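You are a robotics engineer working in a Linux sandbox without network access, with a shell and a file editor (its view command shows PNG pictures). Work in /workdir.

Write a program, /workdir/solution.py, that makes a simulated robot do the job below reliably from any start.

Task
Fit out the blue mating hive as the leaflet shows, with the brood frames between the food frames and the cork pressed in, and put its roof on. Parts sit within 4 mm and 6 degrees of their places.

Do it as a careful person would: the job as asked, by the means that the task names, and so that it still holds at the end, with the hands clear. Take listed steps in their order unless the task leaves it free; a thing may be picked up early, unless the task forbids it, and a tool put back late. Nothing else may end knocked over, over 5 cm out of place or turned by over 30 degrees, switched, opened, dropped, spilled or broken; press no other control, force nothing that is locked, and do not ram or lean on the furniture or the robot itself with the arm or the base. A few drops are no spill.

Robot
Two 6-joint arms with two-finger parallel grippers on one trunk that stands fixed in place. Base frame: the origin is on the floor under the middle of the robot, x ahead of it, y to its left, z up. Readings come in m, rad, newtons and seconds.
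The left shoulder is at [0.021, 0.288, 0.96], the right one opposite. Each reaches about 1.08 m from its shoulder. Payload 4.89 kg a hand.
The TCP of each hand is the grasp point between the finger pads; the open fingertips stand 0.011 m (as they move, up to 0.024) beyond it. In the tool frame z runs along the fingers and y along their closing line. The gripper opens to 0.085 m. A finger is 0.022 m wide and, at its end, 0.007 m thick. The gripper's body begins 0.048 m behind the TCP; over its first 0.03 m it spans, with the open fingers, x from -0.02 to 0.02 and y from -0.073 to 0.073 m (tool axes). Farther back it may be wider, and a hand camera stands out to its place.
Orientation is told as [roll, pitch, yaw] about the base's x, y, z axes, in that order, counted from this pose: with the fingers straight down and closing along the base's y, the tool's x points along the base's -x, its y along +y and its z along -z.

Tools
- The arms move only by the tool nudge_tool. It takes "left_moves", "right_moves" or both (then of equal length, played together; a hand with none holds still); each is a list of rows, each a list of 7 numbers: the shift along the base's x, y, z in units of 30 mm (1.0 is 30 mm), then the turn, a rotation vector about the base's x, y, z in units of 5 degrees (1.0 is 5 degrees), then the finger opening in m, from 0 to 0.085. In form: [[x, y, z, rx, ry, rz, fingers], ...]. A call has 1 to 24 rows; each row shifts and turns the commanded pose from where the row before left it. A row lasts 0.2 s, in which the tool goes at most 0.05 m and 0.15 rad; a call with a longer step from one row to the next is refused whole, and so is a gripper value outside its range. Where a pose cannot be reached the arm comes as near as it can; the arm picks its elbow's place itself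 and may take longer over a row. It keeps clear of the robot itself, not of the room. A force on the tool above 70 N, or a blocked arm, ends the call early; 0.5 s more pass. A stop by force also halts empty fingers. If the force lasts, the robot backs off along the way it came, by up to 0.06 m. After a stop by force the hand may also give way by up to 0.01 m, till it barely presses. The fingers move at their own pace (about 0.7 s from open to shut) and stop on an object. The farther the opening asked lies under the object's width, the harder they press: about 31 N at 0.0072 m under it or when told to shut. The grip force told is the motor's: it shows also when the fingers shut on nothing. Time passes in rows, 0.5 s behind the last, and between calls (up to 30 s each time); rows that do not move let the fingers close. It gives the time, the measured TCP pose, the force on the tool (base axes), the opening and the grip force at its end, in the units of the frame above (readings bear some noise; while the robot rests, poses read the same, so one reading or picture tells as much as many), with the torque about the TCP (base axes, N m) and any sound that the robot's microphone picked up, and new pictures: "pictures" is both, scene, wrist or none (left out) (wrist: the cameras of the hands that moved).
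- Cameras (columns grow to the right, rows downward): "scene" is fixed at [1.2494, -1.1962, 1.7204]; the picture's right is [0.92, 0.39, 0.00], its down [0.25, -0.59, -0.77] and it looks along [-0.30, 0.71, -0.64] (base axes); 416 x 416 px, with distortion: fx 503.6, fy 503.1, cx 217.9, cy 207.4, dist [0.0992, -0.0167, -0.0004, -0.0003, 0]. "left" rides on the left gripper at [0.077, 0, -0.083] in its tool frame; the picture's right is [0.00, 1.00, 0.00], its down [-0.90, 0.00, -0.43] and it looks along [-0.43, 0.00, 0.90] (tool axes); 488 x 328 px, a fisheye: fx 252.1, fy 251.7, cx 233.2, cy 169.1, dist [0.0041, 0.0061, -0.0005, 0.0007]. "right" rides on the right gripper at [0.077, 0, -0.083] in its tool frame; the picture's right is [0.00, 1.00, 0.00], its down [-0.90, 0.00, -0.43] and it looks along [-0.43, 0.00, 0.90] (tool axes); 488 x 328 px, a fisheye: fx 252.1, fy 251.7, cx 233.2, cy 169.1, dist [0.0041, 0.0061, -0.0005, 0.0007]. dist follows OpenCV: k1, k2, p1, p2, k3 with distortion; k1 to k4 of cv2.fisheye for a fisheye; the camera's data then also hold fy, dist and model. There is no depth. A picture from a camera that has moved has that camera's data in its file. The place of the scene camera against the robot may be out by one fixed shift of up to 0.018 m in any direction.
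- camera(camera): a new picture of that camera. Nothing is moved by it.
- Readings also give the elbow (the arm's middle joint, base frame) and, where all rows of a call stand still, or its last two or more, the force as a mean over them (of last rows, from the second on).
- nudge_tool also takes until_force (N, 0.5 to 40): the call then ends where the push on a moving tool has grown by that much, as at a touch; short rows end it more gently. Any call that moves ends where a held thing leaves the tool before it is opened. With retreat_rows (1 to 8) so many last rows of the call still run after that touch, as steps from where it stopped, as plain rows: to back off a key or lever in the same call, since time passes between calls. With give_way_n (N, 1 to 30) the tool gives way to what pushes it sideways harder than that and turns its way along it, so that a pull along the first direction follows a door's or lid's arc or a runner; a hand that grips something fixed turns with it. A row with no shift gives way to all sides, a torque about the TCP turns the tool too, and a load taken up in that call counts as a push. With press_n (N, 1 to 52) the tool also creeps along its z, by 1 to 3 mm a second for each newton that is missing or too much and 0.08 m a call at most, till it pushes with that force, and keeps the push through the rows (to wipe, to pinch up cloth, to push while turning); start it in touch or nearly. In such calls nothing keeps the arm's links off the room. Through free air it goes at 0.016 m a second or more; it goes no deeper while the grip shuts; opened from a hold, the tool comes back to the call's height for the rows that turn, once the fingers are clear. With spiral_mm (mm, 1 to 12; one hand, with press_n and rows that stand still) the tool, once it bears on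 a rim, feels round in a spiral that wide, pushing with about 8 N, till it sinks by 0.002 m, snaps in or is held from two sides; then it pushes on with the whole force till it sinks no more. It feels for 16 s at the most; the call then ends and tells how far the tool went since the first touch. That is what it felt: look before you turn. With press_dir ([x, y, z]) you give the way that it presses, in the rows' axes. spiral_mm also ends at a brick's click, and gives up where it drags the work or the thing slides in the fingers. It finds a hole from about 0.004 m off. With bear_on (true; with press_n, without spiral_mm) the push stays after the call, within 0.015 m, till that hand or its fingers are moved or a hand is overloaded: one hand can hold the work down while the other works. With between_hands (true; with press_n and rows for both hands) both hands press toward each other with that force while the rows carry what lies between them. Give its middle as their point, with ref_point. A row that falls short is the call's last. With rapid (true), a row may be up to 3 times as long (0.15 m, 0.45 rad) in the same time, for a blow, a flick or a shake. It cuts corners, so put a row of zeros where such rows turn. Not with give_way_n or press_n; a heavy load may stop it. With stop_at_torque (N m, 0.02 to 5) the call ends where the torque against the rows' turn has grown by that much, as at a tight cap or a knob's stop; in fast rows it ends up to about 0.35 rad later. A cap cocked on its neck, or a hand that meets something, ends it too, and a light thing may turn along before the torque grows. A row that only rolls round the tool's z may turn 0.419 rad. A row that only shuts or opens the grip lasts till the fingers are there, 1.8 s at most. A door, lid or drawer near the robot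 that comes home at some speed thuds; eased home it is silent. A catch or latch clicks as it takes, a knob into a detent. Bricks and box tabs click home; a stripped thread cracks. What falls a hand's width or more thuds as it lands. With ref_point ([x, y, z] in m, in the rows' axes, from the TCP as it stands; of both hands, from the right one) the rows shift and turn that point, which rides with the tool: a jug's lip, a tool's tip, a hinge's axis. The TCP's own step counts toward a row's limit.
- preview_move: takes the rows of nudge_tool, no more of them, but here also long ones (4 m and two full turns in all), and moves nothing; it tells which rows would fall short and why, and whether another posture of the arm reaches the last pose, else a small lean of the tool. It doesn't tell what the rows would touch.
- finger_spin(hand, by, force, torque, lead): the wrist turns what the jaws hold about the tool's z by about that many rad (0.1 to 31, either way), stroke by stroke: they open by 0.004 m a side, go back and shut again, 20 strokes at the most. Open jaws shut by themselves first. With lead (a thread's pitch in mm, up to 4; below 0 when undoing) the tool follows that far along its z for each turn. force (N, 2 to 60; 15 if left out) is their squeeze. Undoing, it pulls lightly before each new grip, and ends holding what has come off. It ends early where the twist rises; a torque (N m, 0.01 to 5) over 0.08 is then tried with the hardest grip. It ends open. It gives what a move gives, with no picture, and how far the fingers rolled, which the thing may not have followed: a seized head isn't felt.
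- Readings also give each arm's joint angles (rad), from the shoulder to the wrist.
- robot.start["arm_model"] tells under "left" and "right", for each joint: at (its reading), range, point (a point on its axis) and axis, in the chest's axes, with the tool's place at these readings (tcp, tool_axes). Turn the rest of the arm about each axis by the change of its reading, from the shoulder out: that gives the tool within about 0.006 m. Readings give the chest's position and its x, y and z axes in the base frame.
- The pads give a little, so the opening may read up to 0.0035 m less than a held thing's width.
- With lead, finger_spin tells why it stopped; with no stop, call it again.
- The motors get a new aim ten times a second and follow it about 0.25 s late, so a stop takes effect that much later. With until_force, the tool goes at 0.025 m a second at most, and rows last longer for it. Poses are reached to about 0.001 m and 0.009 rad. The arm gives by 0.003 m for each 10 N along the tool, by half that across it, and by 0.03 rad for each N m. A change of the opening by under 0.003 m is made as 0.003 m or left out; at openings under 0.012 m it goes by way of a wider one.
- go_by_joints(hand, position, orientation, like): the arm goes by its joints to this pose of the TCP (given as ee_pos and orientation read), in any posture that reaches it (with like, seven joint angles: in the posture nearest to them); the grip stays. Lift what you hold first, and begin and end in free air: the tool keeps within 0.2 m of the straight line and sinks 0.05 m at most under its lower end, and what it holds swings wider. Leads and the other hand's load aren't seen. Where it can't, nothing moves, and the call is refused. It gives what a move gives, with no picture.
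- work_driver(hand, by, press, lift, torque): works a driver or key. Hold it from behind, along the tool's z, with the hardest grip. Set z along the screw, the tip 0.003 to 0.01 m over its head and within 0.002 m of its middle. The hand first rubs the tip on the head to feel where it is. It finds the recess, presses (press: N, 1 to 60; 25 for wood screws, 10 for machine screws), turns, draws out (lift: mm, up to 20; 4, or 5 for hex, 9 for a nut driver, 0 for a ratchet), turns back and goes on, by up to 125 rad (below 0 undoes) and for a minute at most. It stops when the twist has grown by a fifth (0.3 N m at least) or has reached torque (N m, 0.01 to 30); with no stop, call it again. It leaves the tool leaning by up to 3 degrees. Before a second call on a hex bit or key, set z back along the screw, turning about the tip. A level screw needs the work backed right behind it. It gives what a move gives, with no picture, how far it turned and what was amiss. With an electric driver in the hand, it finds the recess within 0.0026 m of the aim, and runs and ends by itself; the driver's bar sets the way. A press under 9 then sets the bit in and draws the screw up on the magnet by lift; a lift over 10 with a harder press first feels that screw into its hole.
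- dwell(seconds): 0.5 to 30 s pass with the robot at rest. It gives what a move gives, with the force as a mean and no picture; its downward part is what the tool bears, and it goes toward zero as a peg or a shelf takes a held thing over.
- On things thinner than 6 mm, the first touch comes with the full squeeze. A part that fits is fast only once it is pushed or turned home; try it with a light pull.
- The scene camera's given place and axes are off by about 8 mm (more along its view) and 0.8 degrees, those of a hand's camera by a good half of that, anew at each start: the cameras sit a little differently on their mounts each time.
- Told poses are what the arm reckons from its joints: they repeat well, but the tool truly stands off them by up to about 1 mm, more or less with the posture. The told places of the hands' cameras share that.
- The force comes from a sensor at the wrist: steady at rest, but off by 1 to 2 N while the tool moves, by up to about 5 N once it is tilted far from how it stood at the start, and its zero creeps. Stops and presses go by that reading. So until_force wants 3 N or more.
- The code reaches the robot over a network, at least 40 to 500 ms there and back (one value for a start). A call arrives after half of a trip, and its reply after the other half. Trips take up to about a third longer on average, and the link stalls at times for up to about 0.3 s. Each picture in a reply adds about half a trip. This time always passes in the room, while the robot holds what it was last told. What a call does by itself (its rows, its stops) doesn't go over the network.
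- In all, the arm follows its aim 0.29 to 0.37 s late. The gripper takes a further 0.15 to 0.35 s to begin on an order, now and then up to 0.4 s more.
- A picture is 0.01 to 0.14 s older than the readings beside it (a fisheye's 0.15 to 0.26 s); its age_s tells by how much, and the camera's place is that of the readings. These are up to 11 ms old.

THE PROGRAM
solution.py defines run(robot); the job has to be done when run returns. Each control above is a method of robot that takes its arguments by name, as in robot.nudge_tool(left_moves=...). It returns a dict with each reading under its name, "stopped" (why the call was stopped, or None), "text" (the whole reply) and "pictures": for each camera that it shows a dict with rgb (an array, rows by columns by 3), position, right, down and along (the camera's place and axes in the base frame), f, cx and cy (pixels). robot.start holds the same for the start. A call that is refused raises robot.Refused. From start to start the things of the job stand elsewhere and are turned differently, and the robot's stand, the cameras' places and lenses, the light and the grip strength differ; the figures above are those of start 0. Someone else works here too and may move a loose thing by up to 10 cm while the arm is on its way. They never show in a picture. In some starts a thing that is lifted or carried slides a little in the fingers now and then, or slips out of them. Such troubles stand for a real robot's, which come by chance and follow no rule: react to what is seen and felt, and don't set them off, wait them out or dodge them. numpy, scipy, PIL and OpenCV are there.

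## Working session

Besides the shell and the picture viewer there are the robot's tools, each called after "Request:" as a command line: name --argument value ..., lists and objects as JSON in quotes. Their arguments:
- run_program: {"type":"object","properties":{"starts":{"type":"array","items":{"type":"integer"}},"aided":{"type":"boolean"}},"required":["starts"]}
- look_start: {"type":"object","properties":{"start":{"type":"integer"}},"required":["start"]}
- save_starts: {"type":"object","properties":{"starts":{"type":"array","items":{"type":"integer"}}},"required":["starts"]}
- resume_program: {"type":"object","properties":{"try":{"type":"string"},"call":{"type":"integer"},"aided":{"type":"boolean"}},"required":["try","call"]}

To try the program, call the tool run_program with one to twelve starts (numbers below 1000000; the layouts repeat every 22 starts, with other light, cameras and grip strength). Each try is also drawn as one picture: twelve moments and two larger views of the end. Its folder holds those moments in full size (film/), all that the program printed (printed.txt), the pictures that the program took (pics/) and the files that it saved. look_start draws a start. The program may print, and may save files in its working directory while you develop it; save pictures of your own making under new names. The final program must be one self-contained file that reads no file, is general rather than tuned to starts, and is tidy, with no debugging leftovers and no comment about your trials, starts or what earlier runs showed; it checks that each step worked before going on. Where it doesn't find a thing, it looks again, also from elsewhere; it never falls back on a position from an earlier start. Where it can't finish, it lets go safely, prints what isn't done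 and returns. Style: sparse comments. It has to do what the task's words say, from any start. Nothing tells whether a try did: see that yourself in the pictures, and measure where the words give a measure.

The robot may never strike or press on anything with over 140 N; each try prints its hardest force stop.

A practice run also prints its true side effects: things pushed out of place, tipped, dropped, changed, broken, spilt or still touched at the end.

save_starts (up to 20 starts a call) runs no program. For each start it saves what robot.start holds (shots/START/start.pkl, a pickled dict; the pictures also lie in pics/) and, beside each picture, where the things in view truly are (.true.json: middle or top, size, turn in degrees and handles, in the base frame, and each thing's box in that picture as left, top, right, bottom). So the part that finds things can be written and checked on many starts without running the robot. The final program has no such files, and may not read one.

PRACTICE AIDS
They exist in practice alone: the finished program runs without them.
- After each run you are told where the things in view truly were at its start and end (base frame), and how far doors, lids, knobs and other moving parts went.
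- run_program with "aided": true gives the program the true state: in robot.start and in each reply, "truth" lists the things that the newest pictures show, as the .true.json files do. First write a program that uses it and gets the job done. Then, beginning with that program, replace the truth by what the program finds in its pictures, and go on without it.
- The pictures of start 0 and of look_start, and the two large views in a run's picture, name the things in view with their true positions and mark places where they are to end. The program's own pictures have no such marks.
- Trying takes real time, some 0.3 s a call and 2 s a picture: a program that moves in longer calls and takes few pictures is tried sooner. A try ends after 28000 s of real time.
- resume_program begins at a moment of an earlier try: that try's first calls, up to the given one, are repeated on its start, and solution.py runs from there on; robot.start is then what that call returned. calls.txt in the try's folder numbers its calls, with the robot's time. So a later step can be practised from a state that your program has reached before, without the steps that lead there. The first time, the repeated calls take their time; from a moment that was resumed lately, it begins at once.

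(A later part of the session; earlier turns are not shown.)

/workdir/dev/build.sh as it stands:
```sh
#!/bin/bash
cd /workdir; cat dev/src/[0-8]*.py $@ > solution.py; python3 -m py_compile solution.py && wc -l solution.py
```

Request:
run_program --starts '[166]' --aided true

```text
start 166: the program ran to its end; ended at 688 s after 253 calls; force stops 0; side effects: none; picture: runs/030_start166/film.png
truly, at the start (base frame, m): hive body middle [0.718, -0.356, 0.809], turned 107.0 degrees; frame feeder middle [0.644, -0.146, 0.813], turned -42.0 degrees; queen excluder middle [0.61, -0.116, 0.811], turned -42.0 degrees; food frame middle [0.496, -0.015, 0.814], turned -42.0 degrees; brood frame middle [0.554, -0.067, 0.814], turned -42.0 degrees; brood frame middle [0.584, -0.092, 0.814], turned -42.0 degrees; food frame middle [0.525, -0.041, 0.814], turned -42.0 degrees; feeder lid middle [0.545, -0.248, 0.764], turned 165.0 degrees; entrance slide middle [0.464, -0.173, 0.786], turned -42.0 degrees; inner cover middle [0.946, -0.628, 0.765], turned -64.0 degrees; queen cell holder middle [0.489, -0.139, 0.769], turned 142.0 degrees; hive roof middle [1.096, -0.555, 0.782], turned -64.0 degrees; vent cork middle [0.429, -0.095, 0.762], turned -42.0 degrees; frame rack middle [0.537, -0.124, 0.795], turned -42.0 degrees
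truly, at the end (base frame, m): hive body middle [0.718, -0.356, 0.809], turned 107.0 degrees; frame feeder middle [0.725, -0.427, 0.817], turned 107.0 degrees; queen excluder middle [0.717, -0.401, 0.815], turned 107.0 degrees; food frame middle [0.684, -0.291, 0.818], turned 107.0 degrees; brood frame middle [0.703, -0.351, 0.818], turned 107.0 degrees; brood frame middle [0.694, -0.321, 0.818], turned 107.0 degrees; food frame middle [0.711, -0.381, 0.818], turned 107.0 degrees; feeder lid middle [0.725, -0.427, 0.856], turned -72.0 degrees; entrance slide middle [0.771, -0.34, 0.788], turned 107.0 degrees; inner cover middle [0.705, -0.36, 0.881], turned 107.0 degrees; queen cell holder middle [0.658, -0.316, 0.875], turned -109.0 degrees; hive roof middle [0.705, -0.359, 0.892], turned 107.0 degrees; vent cork middle [0.723, -0.418, 0.882], turned 80.0 degrees; frame rack middle [0.537, -0.124, 0.795], turned -42.0 degrees
```

Request:
run_program --starts '[167,168,169,170,171,172,173,174,175,176,177,178]' --aided true

```text
start 167: the program ran to its end; ended at 679 s after 251 calls; force stops 0; side effects: none; picture: runs/031_start167/film.png
truly, at the start (base frame, m): hive body middle [0.758, -0.367, 0.809], turned 48.0 degrees; frame feeder middle [0.651, -0.148, 0.813], turned -45.0 degrees; queen excluder middle [0.618, -0.116, 0.811], turned -45.0 degrees; food frame middle [0.511, -0.008, 0.814], turned -45.0 degrees; brood frame middle [0.566, -0.064, 0.814], turned -45.0 degrees; brood frame middle [0.593, -0.091, 0.814], turned -45.0 degrees; food frame middle [0.538, -0.036, 0.814], turned -45.0 degrees; feeder lid middle [0.504, -0.276, 0.763], turned -27.0 degrees; entrance slide middle [0.469, -0.165, 0.786], turned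 -45.0 degrees; inner cover middle [0.938, -0.676, 0.765], turned 136.0 degrees; queen cell holder middle [0.444, -0.218, 0.761], turned 127.0 degrees; hive roof middle [1.115, -0.553, 0.782], turned 171.0 degrees; vent cork middle [0.438, -0.085, 0.762], turned -45.0 degrees; frame rack middle [0.544, -0.12, 0.795], turned -45.0 degrees
truly, at the end (base frame, m): hive body middle [0.757, -0.366, 0.809], turned 48.0 degrees; frame feeder middle [0.701, -0.41, 0.817], turned 48.0 degrees; queen excluder middle [0.718, -0.39, 0.815], turned 48.0 degrees; food frame middle [0.795, -0.304, 0.818], turned 48.0 degrees; brood frame middle [0.775, -0.328, 0.818], turned 49.0 degrees; brood frame middle [0.754, -0.35, 0.818], turned 49.0 degrees; food frame middle [0.734, -0.374, 0.818], turned 48.0 degrees; feeder lid middle [0.701, -0.409, 0.856], turned -132.0 degrees; entrance slide middle [0.799, -0.403, 0.788], turned 48.0 degrees; inner cover middle [0.748, -0.358, 0.881], turned 48.0 degrees; queen cell holder middle [0.761, -0.294, 0.875], turned 175.0 degrees; hive roof middle [0.749, -0.357, 0.892], turned 48.0 degrees; vent cork middle [0.708, -0.403, 0.882], turned 6.0 degrees; frame rack middle [0.545, -0.12, 0.795], turned -45.0 degrees

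start 168: the program ran to its end; ended at 832 s after 273 calls; force stops 0; side effects: none; picture: runs/031_start168/film.png
truly, at the start (base frame, m): hive body middle [0.838, -0.313, 0.809], turned 67.0 degrees; frame feeder middle [0.721, -0.148, 0.813], turned -45.0 degrees; queen excluder middle [0.689, -0.116, 0.811], turned -45.0 degrees; food frame middle [0.581, -0.008, 0.814], turned -45.0 degrees; brood frame middle [0.636, -0.064, 0.814], turned -45.0 degrees; brood frame middle [0.664, -0.091, 0.814], turned -45.0 degrees; food frame middle [0.609, -0.036, 0.814], turned -45.0 degrees; feeder lid middle [0.631, -0.247, 0.764], turned 168.0 degrees; entrance slide middle [0.54, -0.165, 0.786], turned -45.0 degrees; inner cover middle [0.989, -0.638, 0.765], turned -45.0 degrees; queen cell holder middle [0.433, -0.103, 0.753], turned 36.0 degrees; hive roof middle [1.107, -0.522, 0.782], turned -45.0 degrees; vent cork middle [0.509, -0.085, 0.762], turned -45.0 degrees; frame rack middle [0.615, -0.12, 0.795], turned -45.0 degrees
truly, at the end (base frame, m): hive body middle [0.838, -0.313, 0.809], turned 67.0 degrees; frame feeder middle [0.799, -0.373, 0.817], turned 67.0 degrees; queen excluder middle [0.81, -0.348, 0.815], turned 67.0 degrees; food frame middle [0.854, -0.242, 0.818], turned 67.0 degrees; brood frame middle [0.842, -0.271, 0.818], turned 67.0 degrees; brood frame middle [0.831, -0.299, 0.818], turned 67.0 degrees; food frame middle [0.817, -0.328, 0.818], turned 67.0 degrees; feeder lid middle [0.8, -0.373, 0.856], turned 67.0 degrees; entrance slide middle [0.889, -0.335, 0.788], turned 67.0 degrees; inner cover middle [0.826, -0.309, 0.881], turned 67.0 degrees; queen cell holder middle [0.818, -0.245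, 0.875], turned -56.0 degrees; hive roof middle [0.826, -0.309, 0.892], turned 67.0 degrees; vent cork middle [0.803, -0.364, 0.882], turned 24.0 degrees; frame rack middle [0.615, -0.12, 0.795], turned -45.0 degrees

start 169: the program ran to its end; ended at 696 s after 266 calls; force stops 0; side effects: none; picture: runs/031_start169/film.png
truly, at the start (base frame, m): hive body middle [0.817, -0.305, 0.809], turned -24.0 degrees; frame feeder middle [0.686, -0.184, 0.813], turned -45.0 degrees; queen excluder middle [0.653, -0.151, 0.811], turned -45.0 degrees; food frame middle [0.546, -0.044, 0.814], turned -45.0 degrees; brood frame middle [0.601, -0.099, 0.814], turned -45.0 degrees; brood frame middle [0.629, -0.126, 0.814], turned -45.0 degrees; food frame middle [0.573, -0.071, 0.814], turned -45.0 degrees; feeder lid middle [0.512, -0.29, 0.762], turned -39.0 degrees; entrance slide middle [0.504, -0.2, 0.786], turned -45.0 degrees; inner cover middle [0.889, -0.618, 0.765], turned -51.0 degrees; queen cell holder middle [0.422, -0.083, 0.761], turned -87.0 degrees; hive roof middle [1.018, -0.514, 0.782], turned -51.0 degrees; vent cork middle [0.474, -0.12, 0.762], turned -45.0 degrees; frame rack middle [0.58, -0.155, 0.795], turned -45.0 degrees; yellow t-shirt middle [0.866, 0.199, 0.777], its own corners (two of the hem, then the upper outer ends) [[0.845, 0.172, 0.747], [0.877, 0.186, 0.746], [0.97, 0.182, 0.746], [0.78, 0.251, 0.75]], the middle of its top edge [0.88, 0.245, 0.747], 19% lying open
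truly, at the end (base frame, m): hive body middle [0.818, -0.305, 0.809], turned -24.0 degrees; frame feeder middle [0.76, -0.265, 0.817], turned -24.0 degrees; queen excluder middle [0.784, -0.275, 0.815], turned -24.0 degrees; food frame middle [0.889, -0.322, 0.818], turned -24.0 degrees; brood frame middle [0.861, -0.309, 0.818], turned -24.0 degrees; brood frame middle [0.833, -0.297, 0.818], turned -24.0 degrees; food frame middle [0.804, -0.284, 0.818], turned -25.0 degrees; feeder lid middle [0.759, -0.265, 0.856], turned -24.0 degrees; entrance slide middle [0.795, -0.356, 0.788], turned -25.0 degrees; inner cover middle [0.824, -0.292, 0.881], turned -24.0 degrees; queen cell holder middle [0.889, -0.287, 0.875], turned -113.0 degrees; hive roof middle [0.825, -0.292, 0.892], turned -25.0 degrees; vent cork middle [0.77, -0.268, 0.882], turned -69.0 degrees; frame rack middle [0.58, -0.155, 0.795], turned -45.0 degrees

start 170: the program ran to its end; ended at 712 s after 261 calls; force stops 0; side effects: none; picture: runs/031_start170/film.png
truly, at the start (base frame, m): hive body middle [0.786, -0.298, 0.809], turned 112.0 degrees; frame feeder middle [0.721, -0.078, 0.813], turned -45.0 degrees; queen excluder middle [0.689, -0.045, 0.811], turned -45.0 degrees; food frame middle [0.581, 0.062, 0.814], turned -45.0 degrees; brood frame middle [0.636, 0.007, 0.814], turned -45.0 degrees; brood frame middle [0.664, -0.02, 0.814], turned -45.0 degrees; food frame middle [0.609, 0.035, 0.814], turned -45.0 degrees; feeder lid middle [0.622, -0.167, 0.764], turned 68.0 degrees; entrance slide middle [0.54, -0.094, 0.786], turned -45.0 degrees; inner cover middle [1.017, -0.582, 0.765], turned -34.0 degrees; queen cell holder middle [0.541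, -0.184, 0.761], turned 154.0 degrees; hive roof middle [1.073, -0.389, 0.782], turned -43.0 degrees; vent cork middle [0.509, -0.014, 0.762], turned -45.0 degrees; frame rack middle [0.615, -0.049, 0.795], turned -45.0 degrees
truly, at the end (base frame, m): hive body middle [0.786, -0.298, 0.809], turned 112.0 degrees; frame feeder middle [0.8, -0.367, 0.817], turned 112.0 degrees; queen excluder middle [0.791, -0.342, 0.815], turned 112.0 degrees; food frame middle [0.748, -0.236, 0.818], turned 112.0 degrees; brood frame middle [0.758, -0.265, 0.818], turned 112.0 degrees; brood frame middle [0.771, -0.294, 0.818], turned 112.0 degrees; food frame middle [0.782, -0.321, 0.818], turned 112.0 degrees; feeder lid middle [0.8, -0.367, 0.856], turned 112.0 degrees; entrance slide middle [0.838, -0.277, 0.788], turned 112.0 degrees; inner cover middle [0.775, -0.303, 0.881], turned 112.0 degrees; queen cell holder middle [0.724, -0.263, 0.875], turned -94.0 degrees; hive roof middle [0.775, -0.302, 0.892], turned -68.0 degrees; vent cork middle [0.798, -0.359, 0.882], turned 84.0 degrees; frame rack middle [0.615, -0.049, 0.795], turned -45.0 degrees

start 171: the program ran to its end; ended at 686 s after 260 calls; force stops 0; side effects: none; picture: runs/031_start171/film.png
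truly, at the start (base frame, m): hive body middle [0.747, -0.303, 0.809], turned 31.0 degrees; frame feeder middle [0.686, -0.113, 0.813], turned -45.0 degrees; queen excluder middle [0.653, -0.081, 0.811], turned -45.0 degrees; food frame middle [0.546, 0.027, 0.814], turned -45.0 degrees; brood frame middle [0.601, -0.028, 0.814], turned -45.0 degrees; brood frame middle [0.629, -0.056, 0.814], turned -45.0 degrees; food frame middle [0.573, -0.001, 0.814], turned -45.0 degrees; feeder lid middle [0.515, -0.215, 0.763], turned -53.0 degrees; entrance slide middle [0.504, -0.129, 0.786], turned -45.0 degrees; inner cover middle [0.882, -0.564, 0.765], turned 136.0 degrees; queen cell holder middle [0.693, 0.014, 0.761], turned -128.0 degrees; hive roof middle [1.04, -0.441, 0.782], turned -46.0 degrees; vent cork middle [0.474, -0.049, 0.762], turned -45.0 degrees; frame rack middle [0.58, -0.085, 0.795], turned -45.0 degrees
truly, at the end (base frame, m): hive body middle [0.745, -0.3, 0.809], turned 31.0 degrees; frame feeder middle [0.679, -0.325, 0.817], turned 31.0 degrees; queen excluder middle [0.701, -0.312, 0.815], turned 31.0 degrees; food frame middle [0.8, -0.251, 0.818], turned 31.0 degrees; brood frame middle [0.747, -0.284, 0.818], turned 31.0 degrees; brood frame middle [0.774, -0.268, 0.818], turned 31.0 degrees; food frame middle [0.72, -0.3, 0.818], turned 32.0 degrees; feeder lid middle [0.678, -0.325, 0.856], turned -148.0 degrees; entrance slide middle [0.774, -0.347, 0.788], turned 31.0 degrees; inner cover middle [0.739, -0.289, 0.881], turned 31.0 degrees; queen cell holder middle [0.77, -0.233, 0.875], turned -97.0 degrees; hive roof middle [0.74, -0.289, 0.892], turned -149.0 degrees; vent cork middle [0.688, -0.32, 0.882], turned -13.0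 degrees; frame rack middle [0.58, -0.085, 0.795], turned -45.0 degrees

start 172: the program ran to its end; ended at 726 s after 253 calls; force stops 0; side effects: none; picture: runs/031_start172/film.png
truly, at the start (base frame, m): hive body middle [0.803, -0.426, 0.809], turned -26.0 degrees; frame feeder middle [0.721, -0.219, 0.813], turned -45.0 degrees; queen excluder middle [0.689, -0.187, 0.811], turned -45.0 degrees; food frame middle [0.581, -0.079, 0.814], turned -45.0 degrees; brood frame middle [0.636, -0.134, 0.814], turned -45.0 degrees; brood frame middle [0.664, -0.162, 0.814], turned -45.0 degrees; food frame middle [0.609, -0.107, 0.814], turned -45.0 degrees; feeder lid middle [0.6, -0.334, 0.764], turned 117.0 degrees; entrance slide middle [0.54, -0.235, 0.786], turned -45.0 degrees; inner cover middle [0.967, -0.671, 0.765], turned -41.0 degrees; queen cell holder middle [0.66, -0.025, 0.761], turned 102.0 degrees; hive roof middle [1.075, -0.546, 0.782], turned -41.0 degrees; vent cork middle [0.509, -0.136, 0.762], turned 150.0 degrees; frame rack middle [0.615, -0.191, 0.795], turned -45.0 degrees
truly, at the end (base frame, m): hive body middle [0.803, -0.426, 0.809], turned -26.0 degrees; frame feeder middle [0.746, -0.384, 0.817], turned -26.0 degrees; queen excluder middle [0.77, -0.395, 0.815], turned -26.0 degrees; food frame middle [0.874, -0.445, 0.818], turned -26.0 degrees; brood frame middle [0.845, -0.432, 0.818], turned -26.0 degrees; brood frame middle [0.818, -0.419, 0.818], turned -26.0 degrees; food frame middle [0.79, -0.405, 0.818], turned -26.0 degrees; feeder lid middle [0.747, -0.383, 0.856], turned -26.0 degrees; entrance slide middle [0.779, -0.475, 0.788], turned -26.0 degrees; inner cover middle [0.81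, -0.415, 0.881], turned -26.0 degrees; queen cell holder middle [0.874, -0.41, 0.875], turned 77.0 degrees; hive roof middle [0.81, -0.414, 0.892], turned -26.0 degrees; vent cork middle [0.756, -0.388, 0.882], turned 123.0 degrees; frame rack middle [0.615, -0.191, 0.795], turned -45.0 degrees

start 173: the program ran to its end; ended at 683 s after 259 calls; force stops 0; side effects: none; picture: runs/031_start173/film.png
truly, at the start (base frame, m): hive body middle [0.82, -0.333, 0.809], turned 33.0 degrees; frame feeder middle [0.719, -0.166, 0.813], turned -45.0 degrees; queen excluder middle [0.687, -0.133, 0.811], turned -45.0 degrees; food frame middle [0.58, -0.025, 0.814], turned -45.0 degrees; brood frame middle [0.635, -0.08, 0.814], turned -45.0 degrees; brood frame middle [0.662, -0.108, 0.814], turned -45.0 degrees; food frame middle [0.607, -0.052, 0.814], turned -45.0 degrees; feeder lid middle [0.603, -0.298, 0.764], turned -86.0 degrees; entrance slide middle [0.537, -0.181, 0.786], turned -45.0 degrees; inner cover middle [0.95, -0.583, 0.765], turned -47.0 degrees; queen cell holder middle [0.785, -0.091, 0.761], turned -107.0 degrees; hive roof middle [1.084, -0.481, 0.782], turned -41.0 degrees; vent cork middle [0.502, -0.112, 0.762], turned 93.0 degrees; frame rack middle [0.613, -0.137, 0.795], turned -45.0 degrees
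truly, at the end (base frame, m): hive body middle [0.82, -0.332, 0.809], turned 33.0 degrees; frame feeder middle [0.754, -0.36, 0.817], turned 34.0 degrees; queen excluder middle [0.776, -0.345, 0.815], turned 33.0 degrees; food frame middle [0.873, -0.282, 0.818], turned 33.0 degrees; brood frame middle [0.847, -0.299, 0.818], turned 34.0 degrees; brood frame middle [0.82, -0.316, 0.818], turned 33.0 degrees; food frame middle [0.795, -0.333, 0.818], turned 34.0 degrees; feeder lid middle [0.754, -0.36, 0.856], turned 34.0 degrees; entrance slide middle [0.851, -0.378, 0.788], turned 33.0 degrees; inner cover middle [0.813, -0.322, 0.881], turned 33.0 degrees; queen cell holder middle [0.842, -0.265, 0.875], turned -74.0 degrees; hive roof middle [0.813, -0.322, 0.892], turned 33.0 degrees; vent cork middle [0.762, -0.355, 0.882], turned 126.0 degrees; frame rack middle [0.613, -0.137, 0.795], turned -45.0 degrees

start 174: the program ran to its end; ended at 853 s after 267 calls; force stops 0; side effects: none; picture: runs/031_start174/film.png
truly, at the start (base frame, m): hive body middle [0.81, -0.406, 0.809], turned 27.0 degrees; frame feeder middle [0.681, -0.19, 0.813], turned -43.0 degrees; queen excluder middle [0.647, -0.158, 0.811], turned -43.0 degrees; food frame middle [0.536, -0.055, 0.814], turned -43.0 degrees; brood frame middle [0.593, -0.108, 0.814], turned -43.0 degrees; brood frame middle [0.622, -0.134, 0.814], turned -43.0 degrees; food frame middle [0.565, -0.081, 0.814], turned -43.0 degrees; feeder lid middle [0.6, -0.27, 0.764], turned 138.0 degrees; entrance slide middle [0.5, -0.212, 0.786], turned -43.0 degrees; inner cover middle [0.932, -0.643, 0.765], turned 132.0 degrees; queen cell holder middle [0.562, -0.216, 0.769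], turned 61.0 degrees; hive roof middle [1.093, -0.55, 0.782], turned -57.0 degrees; vent cork middle [0.467, -0.133, 0.762], turned -43.0 degrees; frame rack middle [0.574, -0.165, 0.795], turned -43.0 degrees
truly, at the end (base frame, m): hive body middle [0.809, -0.404, 0.809], turned 28.0 degrees; frame feeder middle [0.741, -0.425, 0.817], turned 28.0 degrees; queen excluder middle [0.764, -0.414, 0.815], turned 28.0 degrees; food frame middle [0.866, -0.36, 0.818], turned 28.0 degrees; brood frame middle [0.839, -0.374, 0.818], turned 28.0 degrees; brood frame middle [0.811, -0.388, 0.818], turned 28.0 degrees; food frame middle [0.784, -0.403, 0.818], turned 28.0 degrees; feeder lid middle [0.741, -0.426, 0.856], turned 28.0 degrees; entrance slide middle [0.834, -0.453, 0.788], turned 28.0 degrees; inner cover middle [0.803, -0.392, 0.881], turned 27.0 degrees; queen cell holder middle [0.839, -0.338, 0.875], turned 88.0 degrees; hive roof middle [0.802, -0.393, 0.892], turned 27.0 degrees; vent cork middle [0.749, -0.42, 0.882], turned -14.0 degrees; frame rack middle [0.574, -0.165, 0.795], turned -43.0 degrees

start 175: the program ran to its end; ended at 680 s after 267 calls; force stops 0; side effects: none; picture: runs/031_start175/film.png
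truly, at the start (base frame, m): hive body middle [0.846, -0.29, 0.809], turned 29.0 degrees; frame feeder middle [0.675, -0.11, 0.813], turned -42.0 degrees; queen excluder middle [0.641, -0.08, 0.811], turned -42.0 degrees; food frame middle [0.527, 0.022, 0.814], turned -42.0 degrees; brood frame middle [0.586, -0.03, 0.814], turned -42.0 degrees; brood frame middle [0.615, -0.056, 0.814], turned -42.0 degrees; food frame middle [0.556, -0.004, 0.814], turned -42.0 degrees; feeder lid middle [0.569, -0.181, 0.764], turned -38.0 degrees; entrance slide middle [0.494, -0.137, 0.786], turned -42.0 degrees; inner cover middle [0.938, -0.594, 0.765], turned -51.0 degrees; queen cell holder middle [0.666, 0.038, 0.761], turned -143.0 degrees; hive roof middle [1.059, -0.466, 0.782], turned -53.0 degrees; vent cork middle [0.46, -0.059, 0.762], turned -42.0 degrees; frame rack middle [0.567, -0.088, 0.795], turned -42.0 degrees
truly, at the end (base frame, m): hive body middle [0.845, -0.289, 0.809], turned 29.0 degrees; frame feeder middle [0.778, -0.312, 0.817], turned 30.0 degrees; queen excluder middle [0.801, -0.299, 0.815], turned 29.0 degrees; food frame middle [0.901, -0.243, 0.818], turned 29.0 degrees; brood frame middle [0.874, -0.258, 0.818], turned 29.0 degrees; brood frame middle [0.847, -0.273, 0.818], turned 30.0 degrees; food frame middle [0.82, -0.288, 0.818], turned 29.0 degrees; feeder lid middle [0.778, -0.311, 0.856], turned 30.0 degrees; entrance slide middle [0.873, -0.337, 0.788], turned 30.0 degrees; inner cover middle [0.839, -0.277, 0.881], turned 29.0 degrees; queen cell holder middle [0.873, -0.221, 0.875], turned -113.0 degrees; hive roof middle [0.84, -0.277, 0.892], turned -150.0 degrees; vent cork middle [0.787, -0.306, 0.882], turned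 -12.0 degrees; frame rack middle [0.567, -0.088, 0.795], turned -42.0 degrees

start 176: the program ran to its end; ended at 699 s after 270 calls; force stops 0; side effects: none; picture: runs/031_start176/film.png
truly, at the start (base frame, m): hive body middle [0.867, -0.251, 0.809], turned 109.0 degrees; frame feeder middle [0.721, -0.078, 0.813], turned -45.0 degrees; queen excluder middle [0.689, -0.045, 0.811], turned -45.0 degrees; food frame middle [0.581, 0.062, 0.814], turned -45.0 degrees; brood frame middle [0.636, 0.007, 0.814], turned -45.0 degrees; brood frame middle [0.664, -0.02, 0.814], turned -45.0 degrees; food frame middle [0.609, 0.035, 0.814], turned -45.0 degrees; feeder lid middle [0.643, -0.207, 0.763], turned -22.0 degrees; entrance slide middle [0.54, -0.094, 0.786], turned -45.0 degrees; inner cover middle [0.978, -0.548, 0.765], turned -48.0 degrees; queen cell holder middle [0.45, -0.058, 0.769], turned -98.0 degrees; hive roof middle [1.101, -0.437, 0.782], turned -48.0 degrees; vent cork middle [0.509, -0.014, 0.762], turned -45.0 degrees; frame rack middle [0.615, -0.049, 0.795], turned -45.0 degrees
truly, at the end (base frame, m): hive body middle [0.863, -0.252, 0.809], turned 109.0 degrees; frame feeder middle [0.873, -0.323, 0.817], turned 109.0 degrees; queen excluder middle [0.866, -0.297, 0.815], turned 109.0 degrees; food frame middle [0.828, -0.188, 0.818], turned 109.0 degrees; brood frame middle [0.838, -0.217, 0.818], turned 109.0 degrees; brood frame middle [0.848, -0.247, 0.818], turned 109.0 degrees; food frame middle [0.858, -0.276, 0.818], turned 109.0 degrees; feeder lid middle [0.873, -0.323, 0.856], turned 109.0 degrees; entrance slide middle [0.916, -0.233, 0.788], turned 109.0 degrees; inner cover middle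 [0.852, -0.256, 0.881], turned 109.0 degrees; queen cell holder middle [0.803, -0.213, 0.875], turned 10.0 degrees; hive roof middle [0.852, -0.256, 0.892], turned -71.0 degrees; vent cork middle [0.871, -0.313, 0.882], turned 95.0 degrees; frame rack middle [0.615, -0.049, 0.795], turned -45.0 degrees

start 177: the program ran to its end; ended at 897 s after 297 calls; force stops 0; side effects: none; picture: runs/031_start177/film.png
truly, at the start (base frame, m): hive body middle [0.851, -0.188, 0.809], turned 147.0 degrees; frame feeder middle [0.721, -0.078, 0.813], turned -45.0 degrees; queen excluder middle [0.689, -0.045, 0.811], turned -45.0 degrees; food frame middle [0.581, 0.062, 0.814], turned -45.0 degrees; brood frame middle [0.636, 0.007, 0.814], turned -45.0 degrees; brood frame middle [0.664, -0.021, 0.814], turned -45.0 degrees; food frame middle [0.609, 0.035, 0.814], turned -45.0 degrees; feeder lid middle [0.6, -0.199, 0.764], turned 145.0 degrees; entrance slide middle [0.54, -0.094, 0.786], turned -45.0 degrees; inner cover middle [1.065, -0.603, 0.765], turned -23.0 degrees; queen cell holder middle [0.614, -0.098, 0.769], turned 24.0 degrees; hive roof middle [1.13, -0.45, 0.782], turned -23.0 degrees; vent cork middle [0.509, -0.014, 0.762], turned -45.0 degrees; frame rack middle [0.615, -0.049, 0.795], turned -45.0 degrees
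truly, at the end (base frame, m): hive body middle [0.851, -0.188, 0.809], turned 147.0 degrees; frame feeder middle [0.902, -0.237, 0.817], turned 147.0 degrees; queen excluder middle [0.879, -0.223, 0.815], turned 147.0 degrees; food frame middle [0.783, -0.16, 0.818], turned 147.0 degrees; brood frame middle [0.835, -0.194, 0.818], turned 147.0 degrees; brood frame middle [0.81, -0.177, 0.818], turned 147.0 degrees; food frame middle [0.861, -0.21, 0.818], turned 147.0 degrees; feeder lid middle [0.903, -0.237, 0.856], turned -33.0 degrees; entrance slide middle [0.882, -0.141, 0.788], turned 147.0 degrees; inner cover middle [0.845, -0.199, 0.881], turned 147.0 degrees; queen cell holder middle [0.78, -0.196, 0.875], turned -168.0 degrees; hive roof middle [0.845, -0.199, 0.892], turned -33.0 degrees; vent cork middle [0.895, -0.232, 0.882], turned 105.0 degrees; frame rack middle [0.615, -0.049, 0.795], turned -45.0 degrees

start 178: the program ran to its end; ended at 665 s after 274 calls; force stops 0; side effects: none; picture: runs/031_start178/film.png
truly, at the start (base frame, m): hive body middle [0.84, -0.268, 0.809], turned -164.0 degrees; frame feeder middle [0.686, -0.113, 0.813], turned -45.0 degrees; queen excluder middle [0.653, -0.081, 0.811], turned -45.0 degrees; food frame middle [0.546, 0.027, 0.814], turned -45.0 degrees; brood frame middle [0.601, -0.028, 0.814], turned -45.0 degrees; brood frame middle [0.629, -0.056, 0.814], turned -45.0 degrees; food frame middle [0.573, -0.001, 0.814], turned -45.0 degrees; feeder lid middle [0.546, -0.236, 0.764], turned 110.0 degrees; entrance slide middle [0.504, -0.129, 0.786], turned -45.0 degrees; inner cover middle [0.921, -0.577, 0.765], turned 115.0 degrees; queen cell holder middle [0.624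, -0.173, 0.769], turned -56.0 degrees; hive roof middle [1.079, -0.476, 0.782], turned -49.0 degrees; vent cork middle [0.474, -0.049, 0.762], turned -45.0 degrees; frame rack middle [0.58, -0.085, 0.795], turned -45.0 degrees
truly, at the end (base frame, m): hive body middle [0.839, -0.269, 0.809], turned -164.0 degrees; frame feeder middle [0.91, -0.263, 0.817], turned -164.0 degrees; queen excluder middle [0.884, -0.269, 0.815], turned -163.0 degrees; food frame middle [0.774, -0.303, 0.818], turned -164.0 degrees; brood frame middle [0.803, -0.294, 0.818], turned -164.0 degrees; brood frame middle [0.833, -0.285, 0.818], turned -164.0 degrees; food frame middle [0.863, -0.275, 0.818], turned -163.0 degrees; feeder lid middle [0.909, -0.263, 0.856], turned 16.0 degrees; entrance slide middle [0.824, -0.216, 0.788], turned -163.0 degrees; inner cover middle [0.843, -0.281, 0.881], turned -164.0 degrees; queen cell holder middle [0.798, -0.327, 0.875], turned 140.0 degrees; hive roof middle [0.843, -0.281, 0.892], turned -164.0 degrees; vent cork middle [0.901, -0.264, 0.882], turned 152.0 degrees; frame rack middle [0.58, -0.085, 0.795], turned -45.0 degrees
```

```bash
cd /workdir; ls runs/031_start177; python3 dev/sum.py 031; cat runs/031*/printed.txt
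```

```text
calls.txt
dumps.pkl
film
film.png
log.txt
pics
printed.txt
solution.py
031_start167  DONE
031_start168 |fe <slip@39> <slip@40> found@55(e2,t0) |co 4 pT noplan drag <roof far@248> DONE
031_start169 |fe 30 29 29 5 0 DONE
031_start170  DONE
031_start171 |inco -0 found@192(e1,t0) DONE
031_start172 |inco 0 found@186(e1,t0) DONE
031_start173 |sefofr 1 <slip@166> DONE
031_start174 |inco <slip@165> found@182(e0,t0) DONE
031_start175  DONE
031_start176  DONE
031_start177 |sefofr 3 noplan drag <inner cover far@173> |inco 1 OOR@194 |quceho <slip@204> found@217(e2,t0) |co 1 pT noplan drag <roof far@276> DONE
031_start178  DONE
```

```bash
cd /workdir; cp -r dev/src dev/old/src_031; dev/build.sh; awk '{ if (length($0) > 130) n++ } END { print n " lines over 130" }' solution.py; awk '{ if (length($0) > m) m = length($0) } END { print m }' solution.py; python3 -m pyflakes solution.py 2>&1 | head; cat dev/src/20_models.py
```

```text
1462 solution.py
18 lines over 130
144
python3.13: No module named pyflakes


# ---------------------------------------------------------------- shapes (given in mm)

def box(x0, x1, y0, y1, z0, z1, colour):
    outline = np.array([[x0, y0], [x1, y0], [x1, y1], [x0, y1]], float)
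    return np.c_[outline, [z0] * 4] * MM, np.c_[outline, [z1] * 4] * MM, colour


def block(width, length, z0, z1, colour, x=0, y=0):
    return box(x - width / 2, x + width / 2, y - length / 2, y + length / 2, z0, z1, colour)


def cone(d0, d1, z0, z1, colour, x=0, y=0, sides=24):
    angle = np.arange(sides) * 2 * np.pi / sides
    ring = np.c_[np.cos(angle), np.sin(angle)] / (1 + np.cos(np.pi / sides))
    return (np.c_[ring * d0 + [x, y], [z0] * sides] * MM, np.c_[ring * d1 + [x, y], [z1] * sides] * MM, colour)


def spread(length, pitch):
    n = max(1, round(length / pitch))
    return (np.arange(n)[:, None] + 0.5) / n


class Shape:
    """Convex solids, with points on their edges and faces. Holes are (x, y, z, diameter) in a top face."""

    def __init__(self, solids, holes=(), pitch=3.0, round_=False):
        self.round = round_
        self.pitch = pitch = pitch * MM
        planes, edges, skin = [], [], []
        for low, high, colour in solids:
            low2, high2 = np.roll(low, -1, 0), np.roll(high, -1, 0)
            sides = unit(np.cross(low2 - low, high - low))
            planes.append(np.r_[np.c_[sides, (sides * low).sum(1)], [[0, 0, -1, -low[0, 2]], [0, 0, 1, high[0, 2]]]])
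            code = list(COLOURS).index(colour)
            faces = [(a, b, d, c, n) for a, b, c, d, n in zip(low, low2, high2, high, sides)]
            for ring, n in ((low, -UP), (high, UP)):
                middle = ring.mean(0)
                faces += ([(*ring[[0, 1, 3, 2]], n)] if len(ring) == 4 else
                          [(middle, middle, a, b, n) for a, b in zip(ring, np.roll(ring, -1, 0))])
            for a, b, c, d, n in faces:
                for t in spread(norm(c - a), 2 * pitch):
                    p, q = a + t * (c - a), b + t * (d - b)
                    skin += [[*point, *n, code] for point in p + spread(norm(q - p), 2 * pitch) * (q - p)]
            for i, n in enumerate(sides):
                for a, b, m in ((low[i], low2[i], -UP), (high[i], high2[i], UP), (low[i], high[i], sides[i - 1])):
                    edges += [[*p, *unit(b - a), *n, *m, code] for p in a + spread(norm(b - a), pitch) * (b - a)]
        most = max(map(len, planes))
        self.planes = np.array([np.resize(p, (most, 4)) for p in planes])
        self.corners = np.concatenate([np.r_[low, high] for low, high, _ in solids])
        self.middle = (self.corners.min(0) + self.corners.max(0)) / 2

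        edges, skin = np.array(edges), np.array(skin)
        n, m = edges[:, 6:9], edges[:, 9:12]
        buried = np.any([self.distance(edges[:, :3] + 0.2 * MM * unit(d)) < 0 for d in (n + m, n - m, m - n)], 0)
        edges, skin = edges[~buried], skin[self.distance(skin[:, :3] + 0.2 * MM * skin[:, 3:6]) > 0]
        for x, y, z, diameter in holes:
            middle = np.array([x, y, z]) * MM
            out = np.array([[np.cos(a), np.sin(a), 0] for a in np.arange(24) * np.pi / 12])
            edges = np.r_[edges, [[*(middle + r * diameter * MM / 2), *np.cross(UP, r), *-r, *UP, code] for r in out]]
            skin = skin[norm((skin[:, :3] - middle)[:, :2]) > diameter * MM / 2 + pitch]
        self.edges, self.skin = edges, skin

    def distance(self, points):
        """Distance from the solids, never overstated; below zero inside."""
        return (np.tensordot(points, self.planes[..., :3], (-1, -1)) - self.planes[..., 3]).max(-1).min(-1)

    def gap(self, points):
        """The least distance of the points, if it is under 0.02."""
        near = ((points > self.corners.min(0) - 0.02) & (points < self.corners.max(0) + 0.02)).all(1)
        return self.distance(points[near]).min(initial=0.02)

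    def hides(self, eye, points):
        """Which points lie behind the solids as seen from the eye."""
        room = self.planes[..., 3] - self.planes[..., :3] @ eye
        rate = np.tensordot(points - eye, self.planes[..., :3], (-1, -1))
        reach = room / np.where(rate == 0, 1e-12, rate)
        enter = np.where(rate < 0, reach, 0).max(-1)
        leave = np.where(rate >= 0, reach, 1).min(-1)
        return ((leave - enter) * norm(points - eye)[:, None] > 0.3 * MM).any(-1)

    def from_above(self, up):
        """Some of the face points and outline points that show from this direction."""
        rises = np.sort([self.edges[:, 6:9] @ up, self.edges[:, 9:12] @ up], 0)
        skin = self.skin[self.skin[:, 3:6] @ up > 0.4]
        edges = self.edges[(rises[1] > 0.1) & (rises[0] < 0.1) & (abs(self.edges[:, 3:6] @ up) < 0.8)]
        return [np.random.default_rng(0).permutation(marks[~self.hides(up * 10, marks[:, :3])])[:60] for marks in (skin, edges)]

    def resting(self, T, height):
        """The pose moved up or down till the shape's lowest corner is at this height."""
        return shift(z=height - apply(T, self.corners)[:, 2].min()) @ T


# Ranges of hue (degrees) and saturation, and how much the colour pales in glare.
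COLOURS = {'blue': (198, 222, 0.22, 1, 0), 'green': (105, 150, 0.28, 1, 1), 'yellow': (34, 53, 0.52, 1, 0),
           'brown': (12, 22, 0.38, 0.8, 0), 'orange': (15, 26, 0.62, 1, 1), 'red': (-5, 9, 0.48, 1, 0),
           'wood': (29, 38, 0.27, 0.5, 0.5), 'cork': (28, 37, 0.35, 0.6, 0.2), 'comb': (15, 70, 0, 1, 0),
           'grey': (0, 360, 0, 0.3, 0)}

BOARD, RIM, LEDGE, RAIL = 8, 128, 98, 94
RACK_SLOTS = (-102.5, -63.5, -24.5, 14.5, 49.5, 95.5)
BOTH = (-1, 1)


def frame_shape(colour):
    return Shape([block(20, 118, 0, 8, colour), block(11.6, 29.4, 8, 25, colour), block(13.5, 82, -68, 0, 'comb'),
                  block(16, 82, -74, -68, 'comb')] + [block(16, 6, -74, 0, 'comb', y=43.7 * s) for s in BOTH])


HIVE = Shape([block(10, 132, 0, RIM, 'blue', x=97 * s) for s in BOTH]
             + [block(184, 6, 0, RIM, 'blue', y=63 * s) for s in BOTH]
             + [block(184, 10, 0, LEDGE, 'blue', y=55 * s) for s in BOTH]
             + [block(184, 100, 0, 10, 'blue'), block(80, 26, 0, 8, 'blue', y=-79)]
             + [block(6, 5.5, 8, 42, 'grey', x=24 * s, y=-68.75) for s in BOTH]
             + [block(12, 3, 8, 42, 'grey', x=21 * s, y=-73) for s in BOTH]
             + [box(x0, x1, 55 * s - 5, 55 * s + 5, LEDGE, 105, 'grey') for s in BOTH for x0, x1 in
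                ((-92, -80), (-58, -48.5), (-37, -32.5), (-9.7, -1.5), (21.2, 29.5), (52, 60.5), (82.6, 92))], pitch=4)
RACK = Shape([block(248, 250, 0, BOARD, 'grey'), block(30, 20, BOARD, 20, 'grey', x=-21.5, y=-85),
              block(25, 25, BOARD, 28, 'grey', x=-88, y=-102)]
             + [block(248, 13, 85, 100, 'grey', y=y) for y in (-1.5, 110.5)]
             + [block(10, 10, BOARD, 85, 'grey', x=119 * s, y=y) for s in BOTH for y in (-1.5, 110.5)], pitch=6)
LOADED_RACK = Shape([block(248, 250, 0, BOARD, 'grey'), block(38, 92, 34, 102, 'green', x=RACK_SLOTS[-1], y=54.5)]
                    + [block(20, 118, RAIL, 102, colour, x=x, y=54.5)
                       for x, colour in zip(RACK_SLOTS, ('yellow', 'yellow', 'brown', 'brown'))], pitch=6)
LEAFLET = Shape([(block(420, 3, 0, 0, 'grey')[0], block(420, 3, 265, 265, 'grey', y=135)[0], 'grey')], pitch=8)
SLIDE = Shape([block(40.2, 4, 0, 50, 'orange'), block(28, 4, 50, 66, 'orange')], pitch=1.5)
FEEDER = Shape([block(3, 92, -60, 8, 'green', x=17.5 * s) for s in BOTH]
               + [block(32, 3, -60, 8, 'green', y=44.5 * s) for s in BOTH]
               + [block(20, 13, 0, 8, 'green', y=52.5 * s) for s in BOTH] + [block(32, 86, -60, -57, 'green')])
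LID = Shape([block(38, 92, 0, 3, 'green'), block(12, 26, 3, 18, 'green'), block(30, 84, -5, 0, 'green')], pitch=2)
EXCLUDER = Shape([block(8.4, 118, 0, 8, 'grey'), block(8.4, 30, 8, 25, 'grey'), block(4.4, 95, -80, 0, 'grey')])
BROOD = frame_shape('brown')
FOOD = frame_shape('yellow')
COVER = Shape([block(204, 132, 0, 7, 'wood'), block(182, 118, -4, 0, 'wood'), block(43.5, 13.4, 7, 21, 'wood')],
              holes=[(-60, 0, 7, 22), (56.2, 32, 7, 12)], pitch=4)
HOLDER = Shape([cone(19.5, 19.5, 0, 11, 'red'), cone(11, 11, -15, 0, 'red'), cone(6.6, 11, -21, -15, 'red')],
               pitch=1.5, round_=True)
CORK = Shape([cone(29.8, 29.8, 0, 11, 'cork'), cone(18, 22, -8, 0, 'cork')], pitch=1.5, round_=True)
ROOF = Shape([block(223, 151, 0, 38, 'grey'), block(58, 14, 38, 58, 'wood')], pitch=4)
BULKY = (COVER, ROOF)
```

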